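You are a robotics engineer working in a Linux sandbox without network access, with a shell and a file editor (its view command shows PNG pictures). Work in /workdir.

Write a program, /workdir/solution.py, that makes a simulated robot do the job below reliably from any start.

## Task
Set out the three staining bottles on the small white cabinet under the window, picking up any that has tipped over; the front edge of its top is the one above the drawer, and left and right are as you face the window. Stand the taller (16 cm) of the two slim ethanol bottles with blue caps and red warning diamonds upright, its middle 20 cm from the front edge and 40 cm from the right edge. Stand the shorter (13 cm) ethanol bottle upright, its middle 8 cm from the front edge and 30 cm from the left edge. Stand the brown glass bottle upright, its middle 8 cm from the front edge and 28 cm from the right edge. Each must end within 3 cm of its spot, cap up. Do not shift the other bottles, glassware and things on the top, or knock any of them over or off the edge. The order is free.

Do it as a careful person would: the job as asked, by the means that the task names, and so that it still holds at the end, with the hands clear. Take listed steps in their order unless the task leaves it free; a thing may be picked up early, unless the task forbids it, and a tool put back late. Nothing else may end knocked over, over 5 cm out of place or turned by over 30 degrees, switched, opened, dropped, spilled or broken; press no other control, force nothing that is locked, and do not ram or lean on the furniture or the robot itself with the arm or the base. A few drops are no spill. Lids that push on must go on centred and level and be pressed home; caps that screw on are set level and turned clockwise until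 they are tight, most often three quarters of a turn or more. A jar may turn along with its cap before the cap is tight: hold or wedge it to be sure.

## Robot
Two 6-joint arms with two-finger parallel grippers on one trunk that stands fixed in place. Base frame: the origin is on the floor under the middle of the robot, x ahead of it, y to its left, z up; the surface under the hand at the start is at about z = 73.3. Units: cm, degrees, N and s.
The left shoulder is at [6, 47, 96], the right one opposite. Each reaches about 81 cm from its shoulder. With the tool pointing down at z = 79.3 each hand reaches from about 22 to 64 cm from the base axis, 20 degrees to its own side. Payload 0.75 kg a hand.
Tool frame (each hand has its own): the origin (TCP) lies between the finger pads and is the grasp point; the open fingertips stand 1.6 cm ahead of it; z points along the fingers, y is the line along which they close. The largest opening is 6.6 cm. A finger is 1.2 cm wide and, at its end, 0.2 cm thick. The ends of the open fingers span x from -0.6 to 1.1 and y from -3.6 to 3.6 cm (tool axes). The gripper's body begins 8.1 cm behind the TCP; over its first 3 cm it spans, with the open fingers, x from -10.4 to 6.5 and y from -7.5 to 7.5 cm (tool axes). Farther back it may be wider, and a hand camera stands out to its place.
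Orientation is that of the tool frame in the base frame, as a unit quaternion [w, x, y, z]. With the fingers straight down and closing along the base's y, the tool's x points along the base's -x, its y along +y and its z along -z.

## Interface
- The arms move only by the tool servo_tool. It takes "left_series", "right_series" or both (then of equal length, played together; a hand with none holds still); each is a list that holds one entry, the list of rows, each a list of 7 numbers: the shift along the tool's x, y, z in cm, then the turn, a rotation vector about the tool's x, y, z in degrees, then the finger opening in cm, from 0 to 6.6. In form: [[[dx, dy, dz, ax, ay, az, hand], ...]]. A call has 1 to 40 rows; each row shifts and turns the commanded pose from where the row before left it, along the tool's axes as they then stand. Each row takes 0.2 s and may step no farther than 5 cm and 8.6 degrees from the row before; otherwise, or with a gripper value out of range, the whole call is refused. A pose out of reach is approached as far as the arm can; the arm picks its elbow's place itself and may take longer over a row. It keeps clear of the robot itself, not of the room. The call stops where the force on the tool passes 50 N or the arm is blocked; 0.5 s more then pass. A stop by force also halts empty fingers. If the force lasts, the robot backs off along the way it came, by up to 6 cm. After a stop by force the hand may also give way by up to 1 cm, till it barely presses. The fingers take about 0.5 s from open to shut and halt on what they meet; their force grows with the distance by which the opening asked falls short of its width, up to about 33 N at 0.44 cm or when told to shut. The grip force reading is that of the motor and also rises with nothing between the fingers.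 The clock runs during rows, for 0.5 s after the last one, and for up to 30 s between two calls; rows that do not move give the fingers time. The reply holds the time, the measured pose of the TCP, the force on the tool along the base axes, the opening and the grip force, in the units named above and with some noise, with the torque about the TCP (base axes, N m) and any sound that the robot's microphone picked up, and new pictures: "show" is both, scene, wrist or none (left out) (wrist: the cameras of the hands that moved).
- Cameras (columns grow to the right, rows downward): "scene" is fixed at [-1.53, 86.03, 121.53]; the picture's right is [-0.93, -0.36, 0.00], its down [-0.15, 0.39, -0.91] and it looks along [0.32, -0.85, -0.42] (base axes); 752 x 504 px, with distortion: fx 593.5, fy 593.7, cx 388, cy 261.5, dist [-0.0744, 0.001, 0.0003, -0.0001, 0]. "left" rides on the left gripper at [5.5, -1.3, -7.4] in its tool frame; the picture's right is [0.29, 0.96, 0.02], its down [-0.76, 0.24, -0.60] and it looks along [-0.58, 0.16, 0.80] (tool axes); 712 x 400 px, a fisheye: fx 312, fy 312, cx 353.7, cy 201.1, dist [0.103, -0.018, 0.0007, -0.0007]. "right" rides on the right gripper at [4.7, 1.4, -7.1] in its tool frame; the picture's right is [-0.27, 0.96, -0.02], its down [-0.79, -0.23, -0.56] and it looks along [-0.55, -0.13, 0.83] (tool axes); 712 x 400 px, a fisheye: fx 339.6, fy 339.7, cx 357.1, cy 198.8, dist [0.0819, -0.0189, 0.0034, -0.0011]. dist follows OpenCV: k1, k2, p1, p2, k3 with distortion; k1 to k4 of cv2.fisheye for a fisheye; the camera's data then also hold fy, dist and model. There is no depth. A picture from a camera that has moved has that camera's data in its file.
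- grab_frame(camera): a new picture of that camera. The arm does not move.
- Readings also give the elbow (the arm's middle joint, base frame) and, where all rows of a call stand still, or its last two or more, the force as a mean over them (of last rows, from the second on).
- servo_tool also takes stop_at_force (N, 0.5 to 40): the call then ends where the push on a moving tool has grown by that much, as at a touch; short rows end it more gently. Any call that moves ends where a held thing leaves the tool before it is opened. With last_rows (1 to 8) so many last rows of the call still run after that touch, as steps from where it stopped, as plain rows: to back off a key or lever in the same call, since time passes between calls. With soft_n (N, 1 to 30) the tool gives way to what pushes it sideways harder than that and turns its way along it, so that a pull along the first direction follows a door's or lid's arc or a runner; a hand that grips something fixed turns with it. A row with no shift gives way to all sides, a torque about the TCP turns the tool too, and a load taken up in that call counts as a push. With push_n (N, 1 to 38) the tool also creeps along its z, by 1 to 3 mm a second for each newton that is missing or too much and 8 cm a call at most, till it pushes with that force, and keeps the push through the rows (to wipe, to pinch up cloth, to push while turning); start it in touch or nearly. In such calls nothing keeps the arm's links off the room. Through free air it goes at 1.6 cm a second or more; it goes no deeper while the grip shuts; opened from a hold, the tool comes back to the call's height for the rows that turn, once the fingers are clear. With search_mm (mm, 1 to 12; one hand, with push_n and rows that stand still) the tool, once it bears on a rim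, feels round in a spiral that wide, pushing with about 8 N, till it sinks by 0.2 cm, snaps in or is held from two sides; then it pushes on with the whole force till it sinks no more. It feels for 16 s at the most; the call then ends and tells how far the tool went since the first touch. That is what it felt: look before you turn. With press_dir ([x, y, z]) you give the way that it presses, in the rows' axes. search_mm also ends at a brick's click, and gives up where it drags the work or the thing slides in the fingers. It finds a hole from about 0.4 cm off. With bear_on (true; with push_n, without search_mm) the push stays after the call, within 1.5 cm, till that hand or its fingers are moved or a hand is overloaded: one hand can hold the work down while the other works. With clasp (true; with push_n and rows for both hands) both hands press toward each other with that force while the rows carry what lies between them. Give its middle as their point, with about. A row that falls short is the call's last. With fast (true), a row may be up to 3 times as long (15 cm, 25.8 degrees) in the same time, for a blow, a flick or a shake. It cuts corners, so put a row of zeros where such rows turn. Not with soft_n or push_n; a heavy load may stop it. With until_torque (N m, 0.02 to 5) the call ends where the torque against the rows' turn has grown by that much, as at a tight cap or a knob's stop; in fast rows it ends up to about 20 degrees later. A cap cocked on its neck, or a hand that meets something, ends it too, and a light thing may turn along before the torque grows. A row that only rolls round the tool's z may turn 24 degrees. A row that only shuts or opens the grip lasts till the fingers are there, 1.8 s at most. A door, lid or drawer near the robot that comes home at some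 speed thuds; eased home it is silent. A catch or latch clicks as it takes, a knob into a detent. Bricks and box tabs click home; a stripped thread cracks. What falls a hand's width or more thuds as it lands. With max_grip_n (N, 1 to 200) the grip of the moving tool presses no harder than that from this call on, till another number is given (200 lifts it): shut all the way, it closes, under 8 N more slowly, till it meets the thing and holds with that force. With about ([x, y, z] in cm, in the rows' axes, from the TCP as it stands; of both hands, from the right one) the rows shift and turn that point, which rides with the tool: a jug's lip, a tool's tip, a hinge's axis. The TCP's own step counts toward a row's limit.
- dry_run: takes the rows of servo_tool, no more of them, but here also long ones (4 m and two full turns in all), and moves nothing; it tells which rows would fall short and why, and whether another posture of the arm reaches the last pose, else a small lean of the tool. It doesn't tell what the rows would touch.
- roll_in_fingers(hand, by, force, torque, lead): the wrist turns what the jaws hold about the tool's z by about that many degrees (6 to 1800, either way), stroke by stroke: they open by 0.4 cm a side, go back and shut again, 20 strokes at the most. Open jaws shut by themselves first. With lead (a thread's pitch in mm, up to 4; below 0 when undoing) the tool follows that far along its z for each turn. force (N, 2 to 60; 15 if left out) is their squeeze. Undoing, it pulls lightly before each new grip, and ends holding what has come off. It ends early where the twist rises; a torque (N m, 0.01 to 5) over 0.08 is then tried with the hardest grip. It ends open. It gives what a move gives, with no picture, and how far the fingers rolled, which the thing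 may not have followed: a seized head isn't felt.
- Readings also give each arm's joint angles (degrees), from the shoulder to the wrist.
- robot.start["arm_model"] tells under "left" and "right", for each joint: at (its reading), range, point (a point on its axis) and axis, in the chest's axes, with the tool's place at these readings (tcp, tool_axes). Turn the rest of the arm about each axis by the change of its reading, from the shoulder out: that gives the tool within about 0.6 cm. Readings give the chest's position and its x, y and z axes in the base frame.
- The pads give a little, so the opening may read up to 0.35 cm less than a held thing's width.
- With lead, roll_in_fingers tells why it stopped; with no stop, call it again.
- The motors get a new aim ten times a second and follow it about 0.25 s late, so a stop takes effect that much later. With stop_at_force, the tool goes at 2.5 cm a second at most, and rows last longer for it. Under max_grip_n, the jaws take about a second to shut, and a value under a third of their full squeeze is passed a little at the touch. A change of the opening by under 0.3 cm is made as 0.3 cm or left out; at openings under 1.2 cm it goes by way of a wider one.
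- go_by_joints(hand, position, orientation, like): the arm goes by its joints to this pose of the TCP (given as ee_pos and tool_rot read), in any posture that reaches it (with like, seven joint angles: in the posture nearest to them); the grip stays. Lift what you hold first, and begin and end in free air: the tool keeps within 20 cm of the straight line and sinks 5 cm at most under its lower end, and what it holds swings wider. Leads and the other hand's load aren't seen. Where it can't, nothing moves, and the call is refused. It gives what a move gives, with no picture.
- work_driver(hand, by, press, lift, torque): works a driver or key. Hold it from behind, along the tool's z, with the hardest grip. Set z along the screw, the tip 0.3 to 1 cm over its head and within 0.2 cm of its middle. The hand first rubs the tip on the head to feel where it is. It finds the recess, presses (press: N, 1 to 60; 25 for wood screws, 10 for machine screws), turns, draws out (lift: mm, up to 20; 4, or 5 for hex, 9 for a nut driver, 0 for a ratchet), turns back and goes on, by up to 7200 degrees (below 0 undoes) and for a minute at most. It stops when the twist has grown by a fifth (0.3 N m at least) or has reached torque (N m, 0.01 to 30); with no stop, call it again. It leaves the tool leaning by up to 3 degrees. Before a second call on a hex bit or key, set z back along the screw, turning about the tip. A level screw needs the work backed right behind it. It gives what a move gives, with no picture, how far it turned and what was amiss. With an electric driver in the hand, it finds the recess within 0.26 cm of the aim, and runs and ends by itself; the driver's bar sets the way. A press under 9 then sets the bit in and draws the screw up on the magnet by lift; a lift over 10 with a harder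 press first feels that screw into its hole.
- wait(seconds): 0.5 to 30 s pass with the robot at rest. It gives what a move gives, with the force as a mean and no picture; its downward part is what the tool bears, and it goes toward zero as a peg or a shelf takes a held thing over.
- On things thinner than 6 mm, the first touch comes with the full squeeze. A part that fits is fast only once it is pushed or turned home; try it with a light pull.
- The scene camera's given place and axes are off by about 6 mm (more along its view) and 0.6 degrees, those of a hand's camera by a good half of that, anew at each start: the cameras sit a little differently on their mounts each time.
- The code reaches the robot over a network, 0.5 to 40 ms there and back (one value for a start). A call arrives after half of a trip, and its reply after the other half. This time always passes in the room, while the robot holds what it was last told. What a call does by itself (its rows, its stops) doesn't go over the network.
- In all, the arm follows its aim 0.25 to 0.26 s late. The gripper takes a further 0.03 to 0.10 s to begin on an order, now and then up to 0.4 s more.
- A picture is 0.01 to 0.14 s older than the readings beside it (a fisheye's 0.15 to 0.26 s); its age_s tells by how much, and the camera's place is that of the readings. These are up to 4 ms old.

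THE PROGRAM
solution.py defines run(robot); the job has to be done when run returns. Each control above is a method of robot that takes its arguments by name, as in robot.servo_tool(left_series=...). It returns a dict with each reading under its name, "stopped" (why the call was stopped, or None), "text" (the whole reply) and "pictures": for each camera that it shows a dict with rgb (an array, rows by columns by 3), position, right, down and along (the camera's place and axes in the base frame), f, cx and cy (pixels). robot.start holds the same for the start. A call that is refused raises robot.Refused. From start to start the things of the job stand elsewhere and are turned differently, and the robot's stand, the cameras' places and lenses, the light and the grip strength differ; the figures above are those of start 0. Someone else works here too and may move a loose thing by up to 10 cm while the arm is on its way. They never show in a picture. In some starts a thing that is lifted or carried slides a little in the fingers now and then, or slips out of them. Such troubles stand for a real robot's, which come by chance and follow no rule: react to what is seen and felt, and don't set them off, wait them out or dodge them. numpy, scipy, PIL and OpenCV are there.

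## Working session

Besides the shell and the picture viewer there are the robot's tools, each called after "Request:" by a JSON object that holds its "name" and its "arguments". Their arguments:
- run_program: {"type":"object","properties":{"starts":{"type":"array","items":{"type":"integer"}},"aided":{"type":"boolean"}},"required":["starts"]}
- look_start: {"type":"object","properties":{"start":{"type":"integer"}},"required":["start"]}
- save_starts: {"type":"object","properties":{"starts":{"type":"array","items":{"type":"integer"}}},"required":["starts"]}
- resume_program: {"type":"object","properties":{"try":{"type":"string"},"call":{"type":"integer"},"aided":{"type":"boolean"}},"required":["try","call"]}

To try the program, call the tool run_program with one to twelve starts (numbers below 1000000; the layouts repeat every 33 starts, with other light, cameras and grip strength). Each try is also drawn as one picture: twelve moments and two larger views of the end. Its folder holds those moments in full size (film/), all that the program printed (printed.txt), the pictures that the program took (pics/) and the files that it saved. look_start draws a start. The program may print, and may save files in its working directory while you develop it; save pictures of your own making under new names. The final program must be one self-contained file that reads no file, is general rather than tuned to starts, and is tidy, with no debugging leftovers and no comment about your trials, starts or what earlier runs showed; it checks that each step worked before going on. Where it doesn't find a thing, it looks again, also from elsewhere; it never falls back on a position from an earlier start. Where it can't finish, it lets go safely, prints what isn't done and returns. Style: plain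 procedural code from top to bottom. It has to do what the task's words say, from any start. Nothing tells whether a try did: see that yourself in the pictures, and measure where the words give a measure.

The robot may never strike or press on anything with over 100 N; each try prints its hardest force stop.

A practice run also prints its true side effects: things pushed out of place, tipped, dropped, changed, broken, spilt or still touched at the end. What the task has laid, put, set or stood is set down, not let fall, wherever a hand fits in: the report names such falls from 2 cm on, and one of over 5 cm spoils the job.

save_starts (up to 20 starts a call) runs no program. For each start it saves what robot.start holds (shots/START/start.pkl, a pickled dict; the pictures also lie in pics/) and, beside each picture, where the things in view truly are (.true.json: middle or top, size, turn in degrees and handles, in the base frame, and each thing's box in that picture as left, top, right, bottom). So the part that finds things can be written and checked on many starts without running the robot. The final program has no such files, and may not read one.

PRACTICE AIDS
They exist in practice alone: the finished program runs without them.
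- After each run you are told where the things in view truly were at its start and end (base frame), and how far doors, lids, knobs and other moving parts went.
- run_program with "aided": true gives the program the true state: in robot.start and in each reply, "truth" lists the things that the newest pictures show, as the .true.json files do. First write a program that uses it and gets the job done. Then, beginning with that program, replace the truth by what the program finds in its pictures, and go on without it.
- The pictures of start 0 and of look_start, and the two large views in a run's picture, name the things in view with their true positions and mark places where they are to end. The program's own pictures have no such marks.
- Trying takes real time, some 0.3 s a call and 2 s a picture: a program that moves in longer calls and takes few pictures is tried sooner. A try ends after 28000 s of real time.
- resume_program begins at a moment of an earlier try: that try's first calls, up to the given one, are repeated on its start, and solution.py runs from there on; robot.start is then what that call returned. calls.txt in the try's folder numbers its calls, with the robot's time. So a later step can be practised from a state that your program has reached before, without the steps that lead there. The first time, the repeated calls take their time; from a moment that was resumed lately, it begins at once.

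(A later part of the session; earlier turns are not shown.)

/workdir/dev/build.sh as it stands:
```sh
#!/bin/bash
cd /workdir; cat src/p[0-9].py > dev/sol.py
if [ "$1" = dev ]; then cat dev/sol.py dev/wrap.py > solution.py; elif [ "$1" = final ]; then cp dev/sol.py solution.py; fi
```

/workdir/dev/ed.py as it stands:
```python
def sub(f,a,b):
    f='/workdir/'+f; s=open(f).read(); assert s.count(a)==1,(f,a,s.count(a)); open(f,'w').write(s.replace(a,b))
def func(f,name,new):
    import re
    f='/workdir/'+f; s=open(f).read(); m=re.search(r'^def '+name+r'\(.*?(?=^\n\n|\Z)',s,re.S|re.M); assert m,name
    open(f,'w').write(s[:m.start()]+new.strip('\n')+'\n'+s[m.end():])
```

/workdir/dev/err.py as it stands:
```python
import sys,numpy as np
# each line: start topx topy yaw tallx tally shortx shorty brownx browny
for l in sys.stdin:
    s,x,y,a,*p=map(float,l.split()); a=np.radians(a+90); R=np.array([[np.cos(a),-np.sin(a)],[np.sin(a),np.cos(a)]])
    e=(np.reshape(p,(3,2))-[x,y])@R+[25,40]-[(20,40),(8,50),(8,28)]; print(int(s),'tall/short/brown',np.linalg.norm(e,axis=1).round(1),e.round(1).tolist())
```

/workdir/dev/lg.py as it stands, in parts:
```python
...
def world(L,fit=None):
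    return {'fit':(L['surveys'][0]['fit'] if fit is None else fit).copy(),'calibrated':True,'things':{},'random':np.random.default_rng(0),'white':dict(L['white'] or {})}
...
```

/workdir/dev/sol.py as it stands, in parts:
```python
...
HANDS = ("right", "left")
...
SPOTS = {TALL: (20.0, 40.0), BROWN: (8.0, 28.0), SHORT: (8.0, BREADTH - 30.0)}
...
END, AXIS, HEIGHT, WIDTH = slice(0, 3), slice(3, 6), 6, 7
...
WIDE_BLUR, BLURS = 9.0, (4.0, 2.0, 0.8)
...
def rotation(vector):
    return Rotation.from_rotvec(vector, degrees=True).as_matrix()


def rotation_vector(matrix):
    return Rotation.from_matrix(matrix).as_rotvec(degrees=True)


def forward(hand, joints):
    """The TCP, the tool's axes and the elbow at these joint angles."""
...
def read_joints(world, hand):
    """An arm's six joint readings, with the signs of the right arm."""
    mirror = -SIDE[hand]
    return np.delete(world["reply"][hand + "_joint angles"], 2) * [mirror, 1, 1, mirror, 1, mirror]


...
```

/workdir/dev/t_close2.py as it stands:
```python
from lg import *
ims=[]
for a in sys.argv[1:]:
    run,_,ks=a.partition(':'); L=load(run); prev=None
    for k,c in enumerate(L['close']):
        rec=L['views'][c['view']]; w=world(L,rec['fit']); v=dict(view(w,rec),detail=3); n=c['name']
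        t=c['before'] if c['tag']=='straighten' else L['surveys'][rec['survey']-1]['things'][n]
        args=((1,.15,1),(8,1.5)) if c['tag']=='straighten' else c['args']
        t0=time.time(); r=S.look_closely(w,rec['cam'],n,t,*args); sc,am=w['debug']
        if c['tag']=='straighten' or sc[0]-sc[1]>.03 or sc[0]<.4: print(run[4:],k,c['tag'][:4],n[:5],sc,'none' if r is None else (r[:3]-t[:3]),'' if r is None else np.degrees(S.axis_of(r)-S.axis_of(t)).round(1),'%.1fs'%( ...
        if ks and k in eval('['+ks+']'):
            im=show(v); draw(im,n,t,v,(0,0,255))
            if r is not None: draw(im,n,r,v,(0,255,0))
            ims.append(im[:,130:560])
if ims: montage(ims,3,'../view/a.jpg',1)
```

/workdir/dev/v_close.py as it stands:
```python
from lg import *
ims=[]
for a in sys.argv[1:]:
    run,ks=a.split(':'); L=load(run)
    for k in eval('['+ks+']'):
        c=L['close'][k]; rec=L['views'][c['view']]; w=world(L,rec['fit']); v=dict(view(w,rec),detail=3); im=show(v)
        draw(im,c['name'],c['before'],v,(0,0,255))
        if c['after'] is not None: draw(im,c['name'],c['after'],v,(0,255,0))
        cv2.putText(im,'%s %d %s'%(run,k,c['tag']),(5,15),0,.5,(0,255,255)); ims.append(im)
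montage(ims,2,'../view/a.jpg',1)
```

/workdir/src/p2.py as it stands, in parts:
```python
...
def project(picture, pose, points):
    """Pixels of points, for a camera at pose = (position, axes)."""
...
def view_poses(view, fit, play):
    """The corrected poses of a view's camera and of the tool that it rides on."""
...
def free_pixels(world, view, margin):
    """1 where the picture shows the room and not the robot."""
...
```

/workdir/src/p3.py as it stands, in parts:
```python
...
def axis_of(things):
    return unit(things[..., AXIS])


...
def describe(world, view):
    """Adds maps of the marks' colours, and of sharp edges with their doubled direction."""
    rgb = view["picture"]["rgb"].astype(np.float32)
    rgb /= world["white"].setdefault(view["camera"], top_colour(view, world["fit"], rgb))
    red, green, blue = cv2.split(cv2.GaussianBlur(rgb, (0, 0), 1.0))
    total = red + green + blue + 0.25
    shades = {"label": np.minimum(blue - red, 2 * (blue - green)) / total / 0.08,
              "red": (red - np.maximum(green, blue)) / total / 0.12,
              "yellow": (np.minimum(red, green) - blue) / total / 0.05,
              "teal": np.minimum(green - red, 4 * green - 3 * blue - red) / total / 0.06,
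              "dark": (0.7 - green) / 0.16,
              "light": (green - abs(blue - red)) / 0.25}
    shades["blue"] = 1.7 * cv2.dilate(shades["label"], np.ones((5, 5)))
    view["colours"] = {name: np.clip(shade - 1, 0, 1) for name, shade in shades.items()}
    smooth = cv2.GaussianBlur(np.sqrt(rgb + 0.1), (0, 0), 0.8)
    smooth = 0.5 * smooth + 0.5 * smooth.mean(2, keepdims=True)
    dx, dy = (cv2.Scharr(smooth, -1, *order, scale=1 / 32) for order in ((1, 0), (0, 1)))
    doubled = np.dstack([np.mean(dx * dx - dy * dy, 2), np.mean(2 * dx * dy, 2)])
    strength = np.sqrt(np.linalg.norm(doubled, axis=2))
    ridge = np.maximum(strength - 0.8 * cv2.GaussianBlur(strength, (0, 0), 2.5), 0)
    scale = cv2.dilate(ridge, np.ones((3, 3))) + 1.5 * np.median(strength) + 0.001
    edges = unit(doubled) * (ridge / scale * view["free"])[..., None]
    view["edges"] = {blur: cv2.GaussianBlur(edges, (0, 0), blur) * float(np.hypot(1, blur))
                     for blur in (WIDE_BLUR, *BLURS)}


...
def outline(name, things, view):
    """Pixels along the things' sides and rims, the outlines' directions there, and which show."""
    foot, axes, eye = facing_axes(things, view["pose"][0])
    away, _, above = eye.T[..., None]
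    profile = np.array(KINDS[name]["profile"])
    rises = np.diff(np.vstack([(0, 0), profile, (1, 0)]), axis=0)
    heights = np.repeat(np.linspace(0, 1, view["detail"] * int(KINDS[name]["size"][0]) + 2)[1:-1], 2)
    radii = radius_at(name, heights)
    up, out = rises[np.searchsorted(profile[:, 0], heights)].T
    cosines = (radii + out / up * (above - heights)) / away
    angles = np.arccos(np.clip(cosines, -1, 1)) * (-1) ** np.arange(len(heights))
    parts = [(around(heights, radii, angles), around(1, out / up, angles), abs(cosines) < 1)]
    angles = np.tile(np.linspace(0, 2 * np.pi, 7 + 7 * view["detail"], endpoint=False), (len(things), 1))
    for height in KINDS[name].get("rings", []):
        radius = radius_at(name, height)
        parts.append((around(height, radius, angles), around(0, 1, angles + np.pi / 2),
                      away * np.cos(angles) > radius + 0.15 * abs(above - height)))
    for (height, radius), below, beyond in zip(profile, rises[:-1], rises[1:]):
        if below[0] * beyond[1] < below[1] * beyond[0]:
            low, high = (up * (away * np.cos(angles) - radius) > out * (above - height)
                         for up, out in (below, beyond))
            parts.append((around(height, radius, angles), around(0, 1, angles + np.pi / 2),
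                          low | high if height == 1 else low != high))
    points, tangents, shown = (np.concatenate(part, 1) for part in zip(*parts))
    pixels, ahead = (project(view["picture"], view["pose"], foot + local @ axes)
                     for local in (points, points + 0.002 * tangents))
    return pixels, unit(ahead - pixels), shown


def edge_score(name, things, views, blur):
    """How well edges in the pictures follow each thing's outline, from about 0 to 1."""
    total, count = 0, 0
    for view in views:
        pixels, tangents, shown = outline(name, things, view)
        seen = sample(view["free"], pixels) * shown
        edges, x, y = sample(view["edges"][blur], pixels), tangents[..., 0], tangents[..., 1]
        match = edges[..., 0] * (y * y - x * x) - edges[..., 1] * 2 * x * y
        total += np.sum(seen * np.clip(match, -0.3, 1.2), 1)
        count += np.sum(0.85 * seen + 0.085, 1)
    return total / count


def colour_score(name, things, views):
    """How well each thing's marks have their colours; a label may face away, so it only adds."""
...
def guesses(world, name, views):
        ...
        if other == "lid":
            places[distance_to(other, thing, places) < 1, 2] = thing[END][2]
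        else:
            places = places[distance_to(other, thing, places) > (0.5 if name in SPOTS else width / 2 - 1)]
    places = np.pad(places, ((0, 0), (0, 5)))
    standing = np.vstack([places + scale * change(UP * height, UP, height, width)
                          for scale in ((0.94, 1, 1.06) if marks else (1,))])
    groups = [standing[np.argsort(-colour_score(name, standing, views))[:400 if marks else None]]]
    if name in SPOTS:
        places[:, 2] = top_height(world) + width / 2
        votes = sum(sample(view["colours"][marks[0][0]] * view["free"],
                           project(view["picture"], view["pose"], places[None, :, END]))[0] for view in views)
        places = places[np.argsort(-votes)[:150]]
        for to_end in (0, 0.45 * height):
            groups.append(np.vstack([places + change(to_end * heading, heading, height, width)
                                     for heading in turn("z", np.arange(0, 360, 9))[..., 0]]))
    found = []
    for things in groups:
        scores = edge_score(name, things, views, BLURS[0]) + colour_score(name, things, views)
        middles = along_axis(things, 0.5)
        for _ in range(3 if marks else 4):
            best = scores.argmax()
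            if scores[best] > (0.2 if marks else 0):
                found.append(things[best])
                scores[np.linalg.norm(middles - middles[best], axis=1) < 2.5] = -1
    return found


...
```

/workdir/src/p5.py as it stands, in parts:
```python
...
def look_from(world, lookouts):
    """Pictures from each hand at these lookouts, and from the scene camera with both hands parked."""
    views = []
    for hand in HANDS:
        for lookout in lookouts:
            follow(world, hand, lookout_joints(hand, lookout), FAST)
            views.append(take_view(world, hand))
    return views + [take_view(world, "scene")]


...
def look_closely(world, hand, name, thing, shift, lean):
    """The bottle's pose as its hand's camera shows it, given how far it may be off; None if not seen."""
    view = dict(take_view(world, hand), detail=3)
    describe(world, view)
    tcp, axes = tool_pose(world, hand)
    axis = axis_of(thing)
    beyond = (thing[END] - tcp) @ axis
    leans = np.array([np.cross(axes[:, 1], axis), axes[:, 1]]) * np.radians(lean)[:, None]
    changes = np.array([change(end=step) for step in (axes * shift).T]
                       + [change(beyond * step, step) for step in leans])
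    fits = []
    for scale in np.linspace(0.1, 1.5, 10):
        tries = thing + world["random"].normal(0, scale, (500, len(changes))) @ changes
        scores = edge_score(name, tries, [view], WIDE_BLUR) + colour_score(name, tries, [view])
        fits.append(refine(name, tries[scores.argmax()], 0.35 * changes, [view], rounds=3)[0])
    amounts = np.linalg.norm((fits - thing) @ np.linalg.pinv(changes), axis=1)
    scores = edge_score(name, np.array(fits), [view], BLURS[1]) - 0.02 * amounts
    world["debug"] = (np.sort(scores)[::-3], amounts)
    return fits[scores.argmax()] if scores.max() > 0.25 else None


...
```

Request:
{"name": "run_program", "arguments": {"starts": [68,69,72,73,75,76,77,78,81,82]}}

```text
start 68: the program ran to its end; ended at 409 s after 217 calls; force stops 0; side effects: none; picture: runs/011_start68/film.png
truly, at the start (base frame, cm): ethanol bottle middle [54.0, -17.6, 74.5], turned -89.0 degrees; window cabinet top top [56.2, 7.7, 72.2], turned -84.0 degrees; ethanol bottle middle [41.3, 25.1, 79.2], turned -96.0 degrees; reagent bottle middle [61.6, -4.4, 79.8], turned -170.0 degrees; conical flask middle [40.3, 36.3, 79.5], turned -84.0 degrees; conical flask middle [55.2, 24.3, 81.4], turned -37.0 degrees; powder jar cap middle [38.9, -17.1, 73.1], turned -27.0 degrees; powder jar middle [69.0, 20.1, 80.4], turned -99.0 degrees; media bottle middle [66.1, 38.9, 83.5], turned -64.0 degrees; media bottle middle [72.2, 5.5, 81.2], turned -70.0 degrees
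truly, at the end (base frame, cm): ethanol bottle middle [50.9, 7.0, 80.8], turned -57.0 degrees; window cabinet top top [56.2, 7.7, 72.2], turned -84.0 degrees; ethanol bottle middle [38.4, 16.0, 79.2], turned -112.0 degrees; reagent bottle middle [41.0, -5.1, 79.8], turned -129.0 degrees; conical flask middle [40.3, 36.3, 79.5], turned -84.0 degrees; powder jar cap middle [38.9, -17.1, 73.1], turned -27.0 degrees; conical flask middle [55.2, 24.3, 81.4], turned -37.0 degrees
truly, parts that move: window cabinet drawer slides from 0 (shut) to 380 (open) mm: 0 at the start, 0 to 0 on the way, 0 at the end
moves ['tr', 'br', 'sl'] 1331s

start 69: the program ran to its end; ended at 400 s after 226 calls; force stops 0; side effects: none; picture: runs/011_start69/film.png
truly, at the start (base frame, cm): ethanol bottle middle [50.2, -37.8, 75.4], turned 83.0 degrees; window cabinet top top [57.7, -7.6, 73.1], turned -95.0 degrees; ethanol bottle middle [43.6, 14.1, 80.0], turned -90.0 degrees; reagent bottle middle [60.8, -24.6, 80.3], turned 124.0 degrees; powder jar cap middle [36.0, -29.2, 74.0], turned -107.0 degrees; conical flask middle [47.3, 23.4, 80.4], turned -95.0 degrees; conical flask middle [59.5, 8.2, 82.3], turned -131.0 degrees; glass beaker middle [71.1, -34.7, 79.5], turned -71.0 degrees; media bottle middle [73.8, -12.3, 82.1], turned -134.0 degrees; powder jar middle [72.6, 2.2, 80.5], turned -110.0 degrees
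truly, at the end (base frame, cm): ethanol bottle middle [51.6, -6.6, 81.6], turned 70.0 degrees; window cabinet top top [57.7, -7.6, 73.1], turned -95.0 degrees; ethanol bottle middle [41.6, 3.8, 80.0], turned -126.0 degrees; reagent bottle middle [40.1, -17.5, 80.3], turned 114.0 degrees; powder jar cap middle [36.0, -29.2, 74.0], turned -107.0 degrees; conical flask middle [47.3, 23.4, 80.4], turned -95.0 degrees
truly, parts that move: window cabinet drawer slides from 0 (shut) to 380 (open) mm: 0 at the start, 0 to 0 on the way, 0 at the end
moves ['tr', 'br', 'sl'] 1355s

start 72: the program did not end by itself; ended at 151 s after 94 calls; force stops 0; side effects: none; picture: runs/011_start72/film.png
truly, at the start (base frame, cm): ethanol bottle middle [53.3, -24.1, 76.4], turned -94.0 degrees; window cabinet top top [59.4, -0.2, 74.1], turned -94.0 degrees; ethanol bottle middle [47.7, 17.1, 80.9], turned 129.0 degrees; reagent bottle middle [63.0, -15.2, 82.0], turned 10.0 degrees; powder jar cap middle [37.9, -23.0, 75.0], turned -94.0 degrees; glass beaker middle [70.7, -34.2, 80.5], turned -80.0 degrees; conical flask middle [56.8, 12.1, 83.2], turned -50.0 degrees; conical flask middle [48.3, 30.5, 81.4], turned -94.0 degrees
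truly, at the end (base frame, cm): ethanol bottle middle [53.5, 0.9, 82.5], turned -67.0 degrees; window cabinet top top [59.4, -0.2, 74.1], turned -94.0 degrees; ethanol bottle middle [47.7, 17.1, 80.9], turned 129.0 degrees; reagent bottle middle [63.0, -15.2, 82.0], turned 10.0 degrees; powder jar cap middle [37.9, -23.0, 75.0], turned -94.0 degrees; conical flask middle [48.3, 30.5, 81.4], turned -94.0 degrees; conical flask middle [56.8, 12.1, 83.2], turned -50.0 degrees
truly, parts that move: window cabinet drawer slides from 0 (shut) to 380 (open) mm: 0 at the start, 0 to 0 on the way, 0 at the end

start 73: the program ran to its end; ended at 509 s after 275 calls; force stops 0; side effects: none; picture: runs/011_start73/film.png
truly, at the start (base frame, cm): ethanol bottle middle [39.3, -19.7, 83.9], turned -76.0 degrees; window cabinet top top [55.0, 3.3, 73.5], turned -91.0 degrees; ethanol bottle middle [40.9, 19.1, 80.5], turned -34.0 degrees; reagent bottle middle [58.7, -13.9, 80.8], turned 95.0 degrees; conical flask middle [56.4, 19.2, 82.6], turned -73.0 degrees; conical flask middle [42.3, 33.4, 80.7], turned -91.0 degrees; powder jar cap middle [35.8, -19.4, 74.4], turned -115.0 degrees; powder jar middle [69.1, 14.1, 81.5], turned -106.0 degrees; glass beaker middle [62.2, -26.7, 79.8], turned -127.0 degrees; window cabinet drawer middle [45.4, 3.4, 57.8], slid to 0.0 (shut 0.0, open 38.0); media bottle middle [68.3, 33.2, 84.8], turned -71.0 degrees; media bottle middle [72.0, 0.1, 82.4], turned -80.0 degrees
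truly, at the end (base frame, cm): ethanol bottle middle [49.8, 3.3, 82.1], turned -107.0 degrees; ethanol bottle middle [37.7, 13.8, 80.5], turned -41.0 degrees; reagent bottle middle [38.4, -7.8, 80.8], turned 87.0 degrees; conical flask middle [42.3, 33.4, 80.7], turned -91.0 degrees; powder jar cap middle [35.8, -19.4, 74.4], turned -115.0 degrees; conical flask middle [56.4, 19.2, 82.6], turned -73.0 degrees; glass beaker middle [62.2, -26.7, 79.8], turned -127.0 degrees
truly, parts that move: window cabinet drawer slides from 0 (shut) to 380 (open) mm: 0 at the start, 0 to 0 on the way, 0 at the end
moves ['tr', 'tr', 'br', 'sl'] 1478s

start 75: the program ran to its end; ended at 388 s after 222 calls; force stops 0; side effects: none; picture: runs/011_start75/film.png
truly, at the start (base frame, cm): ethanol bottle middle [46.3, -19.6, 75.5], turned -75.0 degrees; window cabinet top top [53.1, 0.7, 73.4], turned -93.0 degrees; ethanol bottle middle [40.3, 21.3, 79.8], turned -133.0 degrees; reagent bottle middle [58.4, -17.0, 80.7], turned 129.0 degrees; powder jar cap middle [31.7, -23.4, 74.3], turned -119.0 degrees; conical flask middle [41.7, 31.3, 80.6], turned -93.0 degrees; conical flask middle [54.4, 24.0, 82.5], turned -119.0 degrees; glass beaker middle [63.3, -27.1, 79.8], turned -93.0 degrees; media bottle middle [68.1, -2.9, 82.4], turned -134.0 degrees; powder jar middle [67.7, 10.9, 81.7], turned -108.0 degrees; media bottle middle [67.7, 29.9, 84.7], turned -73.0 degrees
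truly, at the end (base frame, cm): ethanol bottle middle [48.1, 1.4, 81.3], turned -82.0 degrees; window cabinet top top [53.1, 0.7, 73.4], turned -93.0 degrees; ethanol bottle middle [36.1, 11.2, 79.8], turned -156.0 degrees; reagent bottle middle [36.0, -9.7, 80.7], turned 134.0 degrees; conical flask middle [41.7, 31.3, 80.6], turned -93.0 degrees; powder jar cap middle [31.7, -23.4, 74.3], turned -119.0 degrees; conical flask middle [54.4, 24.0, 82.5], turned -119.0 degrees; glass beaker middle [63.3, -27.1, 79.8], turned -93.0 degrees; media bottle middle [67.7, 29.9, 84.7], turned -73.0 degrees
truly, parts that move: window cabinet drawer slides from 0 (shut) to 380 (open) mm: 0 at the start, 0 to 0 on the way, 0 at the end
moves ['tr', 'br', 'sl'] 1325s

start 76: the simulator could not run this start; take another

start 77: the program ran to its end; ended at 426 s after 224 calls; force stops 0; side effects: none; picture: runs/011_start77/film.png
truly, at the start (base frame, cm): ethanol bottle middle [46.0, -14.1, 74.7], turned -60.0 degrees; window cabinet top top [50.7, 6.7, 72.4], turned -84.0 degrees; ethanol bottle middle [32.8, 22.4, 79.3], turned -78.0 degrees; reagent bottle middle [61.2, -10.3, 79.9], turned 98.0 degrees; powder jar cap middle [34.4, -19.8, 73.3], turned -128.0 degrees; conical flask middle [52.2, 23.8, 81.5], turned -139.0 degrees; conical flask middle [34.7, 35.2, 79.7], turned -84.0 degrees; powder jar middle [63.5, 19.1, 80.3], turned -99.0 degrees; glass beaker middle [69.4, -25.6, 78.8], turned -75.0 degrees; media bottle middle [66.2, 4.5, 81.4], turned -74.0 degrees; media bottle middle [60.5, 37.9, 83.7], turned -64.0 degrees
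truly, at the end (base frame, cm): ethanol bottle middle [44.7, 7.3, 80.9], turned -84.0 degrees; window cabinet top top [50.7, 6.7, 72.4], turned -84.0 degrees; ethanol bottle middle [32.1, 15.0, 79.3], turned -96.0 degrees; reagent bottle middle [35.4, -5.8, 79.9], turned 78.0 degrees; conical flask middle [34.7, 35.2, 79.7], turned -84.0 degrees; powder jar cap middle [34.4, -19.8, 73.3], turned -129.0 degrees; conical flask middle [52.2, 23.8, 81.5], turned -139.0 degrees; media bottle middle [60.5, 37.9, 83.7], turned -64.0 degrees; powder jar middle [63.5, 19.1, 80.3], turned -99.0 degrees
truly, parts that move: window cabinet drawer slides from 0 (shut) to 380 (open) mm: 0 at the start, 0 to 0 on the way, 0 at the end
moves ['tr', 'br', 'sl'] 1386s

start 78: the program ran to its end; ended at 422 s after 224 calls; force stops 0; side effects: none; picture: runs/011_start78/film.png
truly, at the start (base frame, cm): ethanol bottle middle [54.1, -21.7, 74.7], turned -88.0 degrees; window cabinet top top [59.3, -0.6, 72.3], turned -91.0 degrees; ethanol bottle middle [46.1, 16.1, 79.3], turned 10.0 degrees; reagent bottle middle [61.1, -16.2, 80.0], turned 52.0 degrees; powder jar cap middle [39.4, -24.1, 73.2], turned -115.0 degrees; conical flask middle [60.5, 14.2, 81.5], turned -50.0 degrees; conical flask middle [46.9, 29.6, 79.6], turned -91.0 degrees; powder jar middle [73.5, 10.1, 80.5], turned -106.0 degrees; media bottle middle [76.1, -3.1, 81.3], turned -127.0 degrees; media bottle middle [72.9, 29.2, 83.6], turned -71.0 degrees; glass beaker middle [72.7, -34.9, 78.7], turned -54.0 degrees; window cabinet drawer middle [49.7, -0.4, 56.6], slid to 0.0 (shut 0.0, open 38.0)
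truly, at the end (base frame, cm): ethanol bottle middle [54.1, 0.3, 81.0], turned -153.0 degrees; window cabinet top top [59.3, -0.6, 72.3], turned -91.0 degrees; ethanol bottle middle [42.4, 9.6, 79.3], turned -7.0 degrees; reagent bottle middle [42.1, -12.2, 80.0], turned 27.0 degrees; conical flask middle [46.9, 29.6, 79.6], turned -91.0 degrees; powder jar cap middle [39.4, -24.1, 73.2], turned -115.0 degrees; conical flask middle [60.5, 14.2, 81.5], turned -50.0 degrees
truly, parts that move: window cabinet drawer slides from 0 (shut) to 380 (open) mm: 0 at the start, 0 to 0 on the way, 0 at the end
moves ['br', 'tr', 'sl'] 1358s

start 81: the program ran to its end; ended at 379 s after 221 calls; force stops 0; side effects: none; picture: runs/011_start81/film.png
truly, at the start (base frame, cm): ethanol bottle middle [47.3, -21.1, 75.5], turned -98.0 degrees; window cabinet top top [52.4, 4.6, 73.4], turned -88.0 degrees; ethanol bottle middle [38.6, 21.4, 79.6], turned -55.0 degrees; reagent bottle middle [60.2, -9.4, 81.5], turned 175.0 degrees; powder jar cap middle [33.2, -18.9, 74.3], turned -143.0 degrees; conical flask middle [51.1, 20.3, 82.6], turned -135.0 degrees; conical flask middle [38.3, 34.2, 80.7], turned -88.0 degrees; glass beaker middle [62.1, -27.2, 79.8], turned -133.0 degrees; powder jar middle [66.0, 16.1, 80.9], turned -103.0 degrees; media bottle middle [64.3, 35.1, 84.8], turned -68.0 degrees; media bottle middle [67.8, 3.4, 82.4], turned -42.0 degrees
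truly, at the end (base frame, cm): ethanol bottle middle [47.2, 4.9, 81.0], turned -43.0 degrees; ethanol bottle middle [35.3, 13.8, 79.6], turned -68.0 degrees; reagent bottle middle [36.3, -7.0, 81.5], turned 159.0 degrees; conical flask middle [38.3, 34.2, 80.7], turned -88.0 degrees; powder jar cap middle [33.2, -18.9, 74.3], turned -143.0 degrees; conical flask middle [51.1, 20.3, 82.6], turned -135.0 degrees; media bottle middle [64.3, 35.1, 84.8], turned -68.0 degrees; glass beaker middle [62.1, -27.2, 79.8], turned -133.0 degrees
truly, parts that move: window cabinet drawer slides from 0 (shut) to 380 (open) mm: 0 at the start, 0 to 0 on the way, 0 at the end
moves ['tr', 'br', 'sl'] 1317s

start 82: the program ran to its end; ended at 387 s after 227 calls; force stops 0; side effects: none; picture: runs/011_start82/film.png
truly, at the start (base frame, cm): ethanol bottle middle [51.6, -22.6, 75.5], turned -88.0 degrees; window cabinet top top [56.6, 0.3, 73.3], turned -89.0 degrees; ethanol bottle middle [41.7, 20.0, 79.9], turned 6.0 degrees; reagent bottle middle [61.3, -15.2, 81.0], turned 128.0 degrees; powder jar cap middle [37.5, -24.4, 74.2], turned -115.0 degrees; conical flask middle [56.0, 21.3, 82.4], turned -63.0 degrees; conical flask middle [46.0, 35.2, 80.5], turned -56.0 degrees; media bottle middle [69.1, 30.5, 84.6], turned -69.0 degrees
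truly, at the end (base frame, cm): ethanol bottle middle [51.7, 1.2, 81.4], turned -113.0 degrees; window cabinet top top [56.6, 0.3, 73.3], turned -89.0 degrees; ethanol bottle middle [39.3, 9.9, 79.9], turned 1.0 degrees; reagent bottle middle [40.4, -11.0, 81.0], turned 114.0 degrees; conical flask middle [46.0, 35.2, 80.5], turned -56.0 degrees; powder jar cap middle [37.5, -24.4, 74.2], turned -115.0 degrees; conical flask middle [56.0, 21.3, 82.4], turned -63.0 degrees
truly, parts that move: window cabinet drawer slides from 0 (shut) to 380 (open) mm: 51.5 at the start, 51.5 to 51.5 on the way, 51.5 at the end
moves ['tr', 'br', 'sl'] 1330s
```

```bash
cd /workdir; ls runs/011_start72; tail -5 runs/011_start72/printed.txt; tail -3 runs/011_start72/calls.txt; dmesg 2>/dev/null | tail -3; cat /sys/fs/cgroup/memory.events /sys/fs/cgroup/memory.max /sys/fs/cgroup/memory.peak 2>/dev/null; free -m; cd dev; export OMP_NUM_THREADS=1; mv ../runs/011_start72 ../runs/x011_start72; python sumr.py 011; python err.py <<'EOF' | cut -c1-36
68 56.2 7.7 -84 50.9 7 38.4 16 41 -5.1
69 57.7 -7.6 -95 51.6 -6.6 41.6 3.8 40.1 -17.5
73 55 3.3 -91 49.8 3.3 37.7 13.8 38.4 -7.8
75 53.1 .7 -93 48.1 1.4 36.1 11.2 36 -9.7
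77 50.7 6.7 -84 44.7 7.3 32.1 15 35.4 -5.8
78 59.3 -.6 -91 54.1 .3 42.4 9.6 42.1 -12.2
81 52.4 4.6 -88 47.2 4.9 35.3 13.8 36.3 -7
82 56.6 .3 -89 51.7 1.2 39.3 9.9 40.4 -11
EOF
```

```text
calls.txt
film
film.png
pics
printed.txt
solution.py
92 150.2 s grab_frame
93 151.2 s wait
94 151.3 s grab_frame
               total        used        free      shared  buff/cache   available
Mem:            3984         354        3480          13         372        3629
Swap:              0           0           0
011_start68 settles 4 views 60 229 close11 stra brown [0.2, -0.8, -0.2] 2deg
011_start69 settles 11 views 60 102 close5 stra tall  [0.5, 0.0, 0.7] 1deg
011_start73 settles 16 views 75 76 close3 take tall  NONE | 76.5 -> take_hold None
011_start75 settles 7 views 60 96 close5 stra tall  [0.2, 0.0, 0.9] 17deg
68 tall/short/brown [0.4 0.2 1. ] [[
69 tall/short/brown [1.3 0.1 0.7] [[
73 tall/short/brown [0.2 0.5 0.9] [[
75 tall/short/brown [0.4 0.7 0.9] [[
77 tall/short/brown [1.5 0.7 1.3] [[
78 tall/short/brown [0.8 0.1 0.1] [[
81 tall/short/brown [0.5 0.3 1.1] [[
82 tall/short/brown [1.  0.2 1.2] [[Traceback (most recent call last):
  File "/workdir/dev/sumr.py", line 4, in <module>
    L=load(os.path.basename(r)); o=[]
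  File "/workdir/dev/lg.py", line 7, in load
    L=pickle.load(open(glob.glob('/workdir/runs/'+run)[0]+'/log.pkl','rb')); return L
                  ~~~~^^^^^^^^^^^^^^^^^^^^^^^^^^^^^^^^^^^^^^^^^^^^^^^^^^^^
FileNotFoundError: [Errno 2] No such file or directory: '/workdir/runs/011_start76/log.pkl'
```

```bash
cd /workdir/dev; export OMP_NUM_THREADS=1; python - <<'EOF'
from ed import *
func('src/p2.py','sample','''
def packed(image):
    """A map of small values as whole thousandths, to save memory."""
    return (1000 * image).astype(np.int16)


def sample(image, pixels):
    """The image's values at a two-dimensional array of pixels; 0 outside of it."""
    values = cv2.remap(image, np.ascontiguousarray(pixels, np.float32), None, cv2.INTER_LINEAR)
    return values / 1000 if image.dtype == np.int16 else values
''')
sub('src/p3.py','{name: np.clip(shade - 1, 0, 1) for','{name: packed(np.clip(shade - 1, 0, 1)) for')
sub('src/p3.py','{blur: cv2.GaussianBlur(edges, (0, 0), blur) * float(np.hypot(1, blur))','{blur: packed(cv2.GaussianBlur(edges, (0, 0), blur) * np.hypot(1, blur))')
sub('src/p3.py','''        votes = sum(sample(view["colours"][marks[0][0]] * view["free"],
                           project(view["picture"], view["pose"], places[None, :, END]))[0] for view in views)
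''','''        votes = np.zeros(len(places))
        for view in views:
            pixels = project(view["picture"], view["pose"], places[None, :, END])
            votes += sample(view["colours"][marks[0][0]], pixels)[0] * sample(view["free"], pixels)[0]
''')
sub('src/p3.py','''        scores = edge_score(name, things, views, BLURS[0]) + colour_score(name, things, views)
''','''        scores = np.hstack([edge_score(name, part, views, BLURS[0]) + colour_score(name, part, views)
                            for part in np.array_split(things, 1 + len(things) // 400)])
''')
sub('src/p3.py','''    angles = np.tile(np.linspace(0, 2 * np.pi, 7 + 7 * view["detail"], endpoint=False), (len(things), 1))
''','''    angles = np.linspace(0, 2 * np.pi, 7 + 7 * view["detail"], endpoint=False)
    angles = np.tile(angles.astype(np.float32), (len(things), 1))
''')
EOF
./build.sh; python t_prof.py;  python v_close.py 011_start73:2,3 011_start75:5 011_start68:11; grep -A12 'CLOSE straighten tall' ../runs/011_start77/trace.txt | cut -c1-140;  grep -A3 SURVEY ../runs/011_start77/trace.txt | tail -4;
```

```text
start 78 MB peak, now 78
log 102 MB peak, now 102
views 0.9s 288 MB peak, now 276
find 288 MB peak, now 277
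[('find_things', 0.0, 14.0), ('edge_score', 0.4, 11.3), ('outline', 0.6, 9.9), ('guesses', 0.0, 7.3), ('refine', 0.0, 6.7), ('<genexpr>', 1.0, 4.2), ('project', 3.5, 4.0), ('colour_score', 0.3, 2.4), ('around', 1.2, 2.3), ('unit', 0.4, 1.7), ('sample', 0.1, 1.4), ("<method 'reduce' of 'numpy.ufunc' objects>", 1.3, 1.3), ('norm', 0.2, 1.3), ('<remap>', 1.2, 1.2), ('facing_axes', 0.2, 1.2), ('stack', 0.6, 0.7)]
plan 2.0s 422 MB peak, now 307
  98.2 CLOSE straighten tall ethanol bottle ('end', [-0.28, -0.07, 0.3], 'axis', [-4.3, -0.9, -0.1]) [0.41 0.41 0.4  0.35]
 101.2 straighten/settle r z 11.59 err [ 0.13 -0.04 -0.39] lead [ 0.4 -2.7  0.7  0.3 -0.1  0.4] w 4.13 
 102.1 straighten/settle r z 12.13 err [0.06 0.06 0.15] lead [ 0.3 -2.6  1.  -0.3  0.5  0.7] w 4.13 
 104.0 move_bottle/set_down r z 11.90 err [0.03 0.17 0.17] lead [ 0.3  0.3 -0.   0.   0.5  0.6] w 4.13 
 105.1 move_bottle/set_down r z 11.51 err [0.07 0.06 0.02] lead [ 0.3  0.3 -0.  -0.6  0.6  1.1] w 4.13 
 106.3 move_bottle/set_down r z 11.36 err [-0.03  0.26  0.25] lead [ 0.3  0.4 -0.2  0.1  0.7  0.7] w 4.13 
 107.4 move_bottle/set_down r z 11.39 err [0.1  0.13 0.42] lead [ 0.3  0.5  0.  -0.4  0.6  0.9] w 4.13 
 108.5 move_bottle/set_down r z 11.33 err [0.1  0.18 0.34] lead [ 0.3  0.4  0.2 -0.4  0.5  1.1] w 4.13 
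 110.3 opening 4.8 w 4.86 F 0.5 z 11.00 
 111.5 opening 6.6 w 6.59 F 0.0 z 11.00 
 113.8 move_bottle/withdraw r z 16.50 err [-0.06  0.01 -0.49] lead [ 0.2 -2.2  1.   0.2  0.2  0.3] w 6.59 
 119.9 move_bottle/withdraw r z 33.18 err [-0.   -0.01 -0.35] lead [-0.1 -0.7  0.6  0.1  0.5 -0.1] w 6.59 
 170.5 SURVEY top [50.45  6.32 72.46  5.65] missing set()
 425.8 SURVEY top [50.45  6.32 72.46  5.65] missing set()
 425.8     tall ethanol bottle uv [19.58 41.54] foot -0.0 [ 0.    0.    1.06 17.12  4.63]
 425.8     brown bottle uv [ 9.   29.44] foot 0.0 [ 0.    0.    1.   14.85  6.11]
 425.8     short ethanol bottle uv [ 7.89 50.5 ] foot 0.0 [ 0.    0.    1.06 13.76  4.67]
```

View /workdir/view/a.jpg

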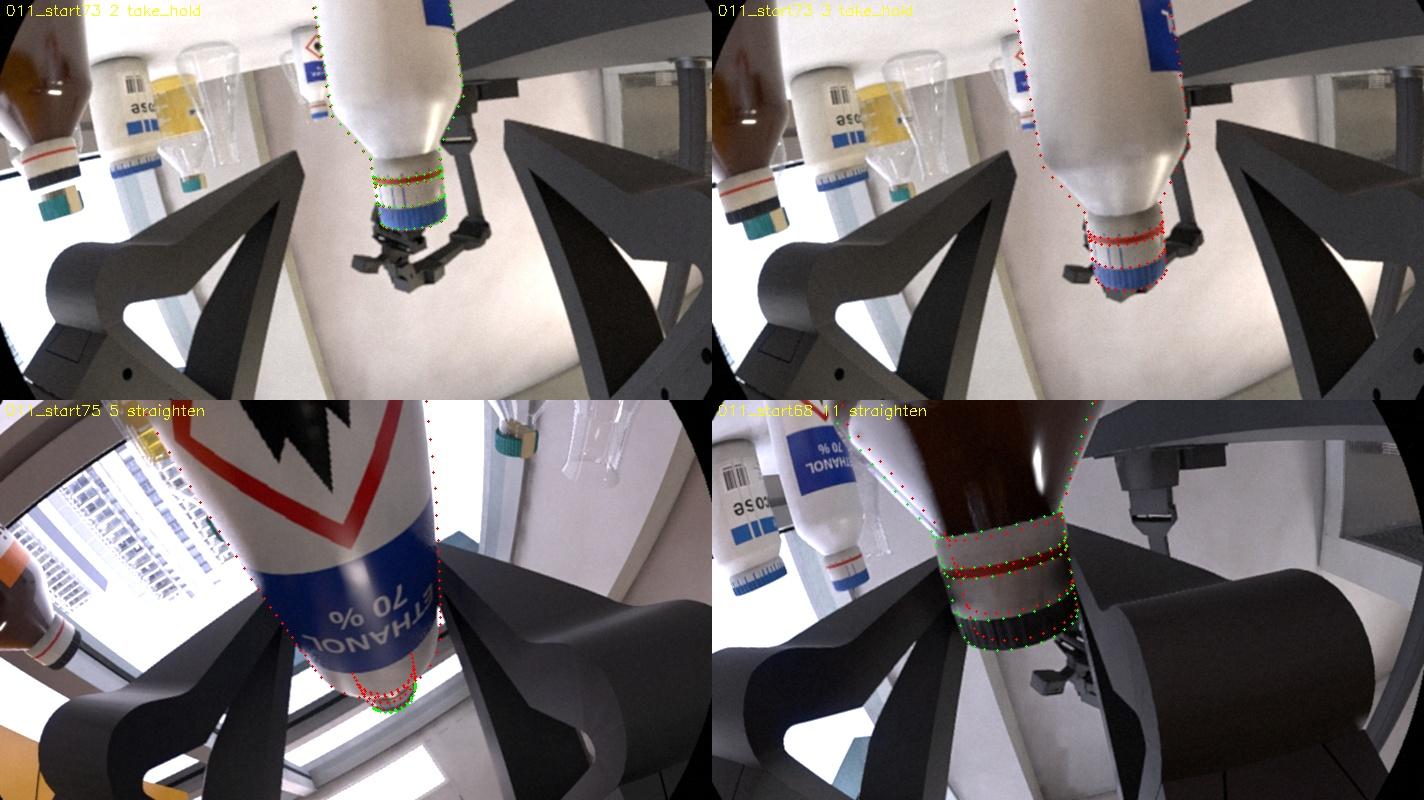

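```bash
cd /workdir/dev; export OMP_NUM_THREADS=1; python - <<'EOF'
from ed import *
sub('src/p3.py','''    pixels, ahead = (project(''','''    if name in SPOTS:
        way = np.clip((points[..., 2] - profile[1, 0]) / np.maximum(points[..., 2] - above, 1e-6), 0, 1)
        past_shoulder = points + way[..., None] * (eye[:, None] - points)
        shown &= (way == 0) | (way == 1) | (np.linalg.norm(past_shoulder[..., :2], axis=2) > 0.49)
    pixels, ahead = (project(''')
sub('src/p3.py','count += np.sum(0.85 * seen + 0.085, 1)','count += 0.85 * np.maximum(seen.sum(1), view["fewest points"]) + 0.085 * seen.shape[1]')
func('src/p2.py','take_view','''
def take_view(world, camera, arms_in_front=HANDS):
    """A new picture of the robot at rest, with what is needed to place its camera."""
    world["reply"] = world["robot"].wait(seconds=0.5)
    picture = world["robot"].grab_frame(camera=camera)["pictures"][camera]
    position = np.array(picture["position"], float)
    axes = rotation(rotation_vector(np.array([picture[k] for k in ("right", "down", "along")]).T))
    view = {"camera": camera, "picture": picture, "mount": (position, axes), "play": np.zeros(6),
            "arms": {hand: (read_joints(world, hand), world["reply"][hand + "_width"]) for hand in arms_in_front},
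            "white": cv2.GaussianBlur(picture["rgb"].min(2).astype(np.float32), (0, 0), 0.9),
            "detail": 1, "fewest points": 0}
    if camera != "scene":
        view["joints"] = read_joints(world, camera)
        tcp, tool, _ = forward(camera, view["joints"])
        view["mount"] = (tool.T @ (position - tcp), tool.T @ axes)
    view["pose"] = view_poses(view, world["fit"], view["play"])[0]
    view["free"] = free_pixels(world, view, 4 if world["calibrated"] else 18)
    return view
''')
sub('src/p5.py','''    view = dict(take_view(world, hand), detail=3)
    describe(world, view)
''','''    view = dict(take_view(world, hand, [hand]), detail=3)
    describe(world, view)
    pixels, _, shown = outline(name, thing[None], view)
    view["fewest points"] = 0.85 * np.sum(sample(view["free"], pixels) * shown)
''')
sub('dev/t_close2.py',"if c['tag']=='straighten' or sc[0]-sc[1]>.03 or sc[0]<.4:","if r is None or sc[0]<.38 or np.linalg.norm(r[:3]-t[:3])>.75 or S.axis_of(r)@S.axis_of(t)<.997:")
EOF
./build.sh; (python t_close2.py 008_start0 009_start1 009_start13 009_start46 011_start68 011_start69 > /tmp/a.txt & python t_close2.py 011_start73 011_start75 011_start77 011_start78 011_start81 011_start82 > /tmp/b.txt; wait); cat /tmp/a.txt /tmp/b.txt
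```

```text
start0 2 stra tall  [0.43 0.42 0.42 0.41] [-1.11 -0.46  0.49] [-10.4  -4.2  -1. ] 0.9s
start1 2 stra brown [0.38 0.36 0.21 0.1 ] [-0.45  0.18 -1.84] [-1.7  1.1 -0. ] 1.1s
start13 2 stra tall  [0.38 0.38 0.38 0.37] [-0.89 -0.64 -0.33] [-7.2 -5.1 -0.6] 1.0s
start13 3 take brown [0.35 0.24 0.23 0.12] [ 0.11 -0.    0.05] [ 0.1 -0.2 -0. ] 1.1s
start46 8 stra tall  [0.41 0.4  0.34 0.29] [0.33 0.34 0.09] [  1.1 -11.1  -1. ] 1.0s
start68 11 stra brown [0.43 0.22 0.21 0.19] [ 0.23 -0.79 -0.17] [ 1.2 -3.2 -0.1] 1.2s
start69 5 stra tall  [0.43 0.43 0.42 0.37] [0.48 0.02 0.65] [ 0.7  0.5 -0. ] 1.1s
start73 11 take brown [0.48 0.47 0.46 0.38] [-0.01  0.02 -0.16] [ 4.4 -1.4 -0.2] 1.1s
start75 5 stra tall  [0.6  0.48 0.46 0.37] [-0.01  0.17  1.66] [13.1  5.1 -1.9] 1.0s
start82 6 take brown [0.42 0.41 0.4  0.31] [-0.26 -0.22 -0.16] [ 5.5 -0.5 -0.3] 1.1s
```

```bash
cd /workdir/dev; export OMP_NUM_THREADS=1; python t_close2.py 011_start75:4,5 011_start77:5; grep -A14 'CLOSE straighten tall' ../runs/011_start75/trace.txt | cut -c1-140; grep "plan tall" ../runs/011_start75/trace.txt
```

```text
start75 5 stra tall  [0.6  0.48 0.46 0.37] [-0.01  0.17  1.66] [13.1  5.1 -1.9] 1.0s
  95.6 CLOSE straighten tall ethanol bottle ('end', [0.22, 0.04, 0.91], 'axis', [15.6, 4.8, -2.5]) [0.46 0.39 0.39 0.38]
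  97.7 move_bottle/set_down r z 11.12 err [ 0.04  0.05 -0.  ] lead [ 0.   0.3 -0.2 -0.3  0.5  0.7] w 4.03 
  98.8 move_bottle/set_down r z 10.66 err [ 0.04  0.07 -0.07] lead [ 0.   0.3 -0.1 -0.3  0.7  0.8] w 4.03 
 100.0 move_bottle/set_down r z 10.22 err [ 0.04  0.05 -0.04] lead [ 0.   0.3 -0.2 -0.4  0.8  1. ] w 4.03 
 101.1 move_bottle/set_down r z 9.99 err [0.02 0.05 0.18] lead [ 0.   0.4 -0.2 -0.3  0.5  0.9] w 4.03 
 102.0 move_bottle/set_down r z 10.03 err [0.16 0.12 0.43] lead [ 0.1  0.7 -0.1 -0.2  0.7  1. ] w 4.03 
 103.1 move_bottle/set_down r z 10.01 err [0.06 0.05 0.38] lead [ 0.1  0.8 -0.2 -0.3  0.4  1.1] w 4.03 
 104.8 opening 4.7 w 4.73 F 0.1 z 9.71 
 105.9 opening 6.6 w 6.6 F 0.1 z 9.70 
 108.2 move_bottle/withdraw r z 15.33 err [ 0.06  0.1  -0.37] lead [ 0.3 -2.2  0.9  0.1  0.1  0.2] w 6.6 
 115.0 move_bottle/withdraw r z 32.38 err [-0.1  -0.1  -0.33] lead [-0.2 -0.7  0.4  0.4  0.3 -0.4] w 6.6 
 144.6 SURVEY top [52.5   0.49 73.3  -3.08] missing set()
 144.6     tall ethanol bottle uv [20.54 40.93] foot 0.0 [ 0.    0.    1.   15.72  4.25]
 144.6     brown bottle uv [31.81 23.02] foot 0.1 [ 0.    0.    0.94 14.47  6.19]
 144.6     short ethanol bottle uv [11.67 60.47] foot 0.0 [ 0.    0.    1.   12.81  4.31]
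  31.2 plan tall ethanol bottle right spot cost 2.0 clear 1.3 pitch 102 held 9.8 off 0.1
```

View /workdir/view/a.jpg

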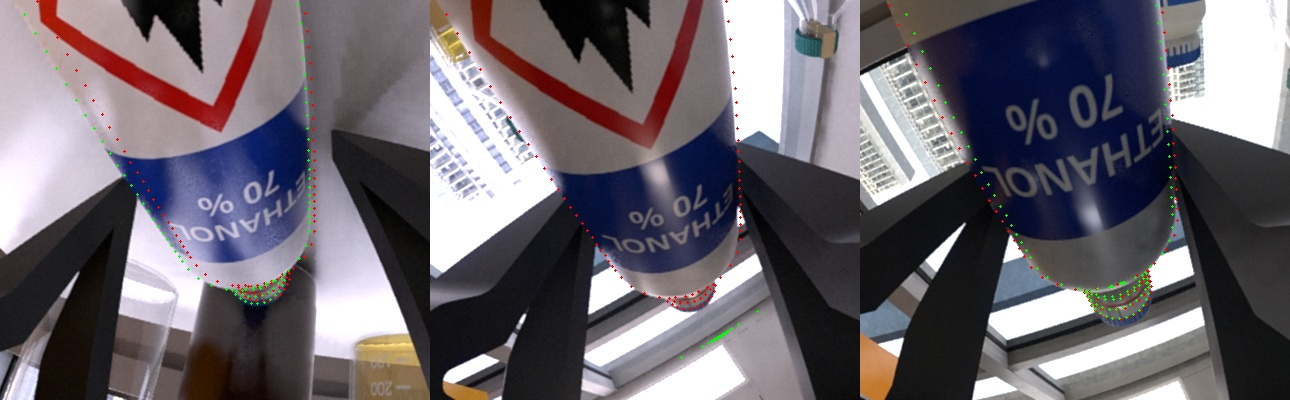

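```bash
cd /workdir/dev; export OMP_NUM_THREADS=1; python - <<'EOF'
from ed import *
sub('src/p3.py','''axis=2) > 0.49)
''','''axis=2) > 0.49)
        shown &= (away > 0.75) | (above > 1)
''')
EOF
./build.sh dev; python t_close2.py 011_start75 011_start77 008_start0 009_start34
```

```text
start0 2 stra tall  [0.43 0.42 0.42 0.41] [-1.11 -0.46  0.49] [-10.4  -4.2  -1. ] 1.1s
```

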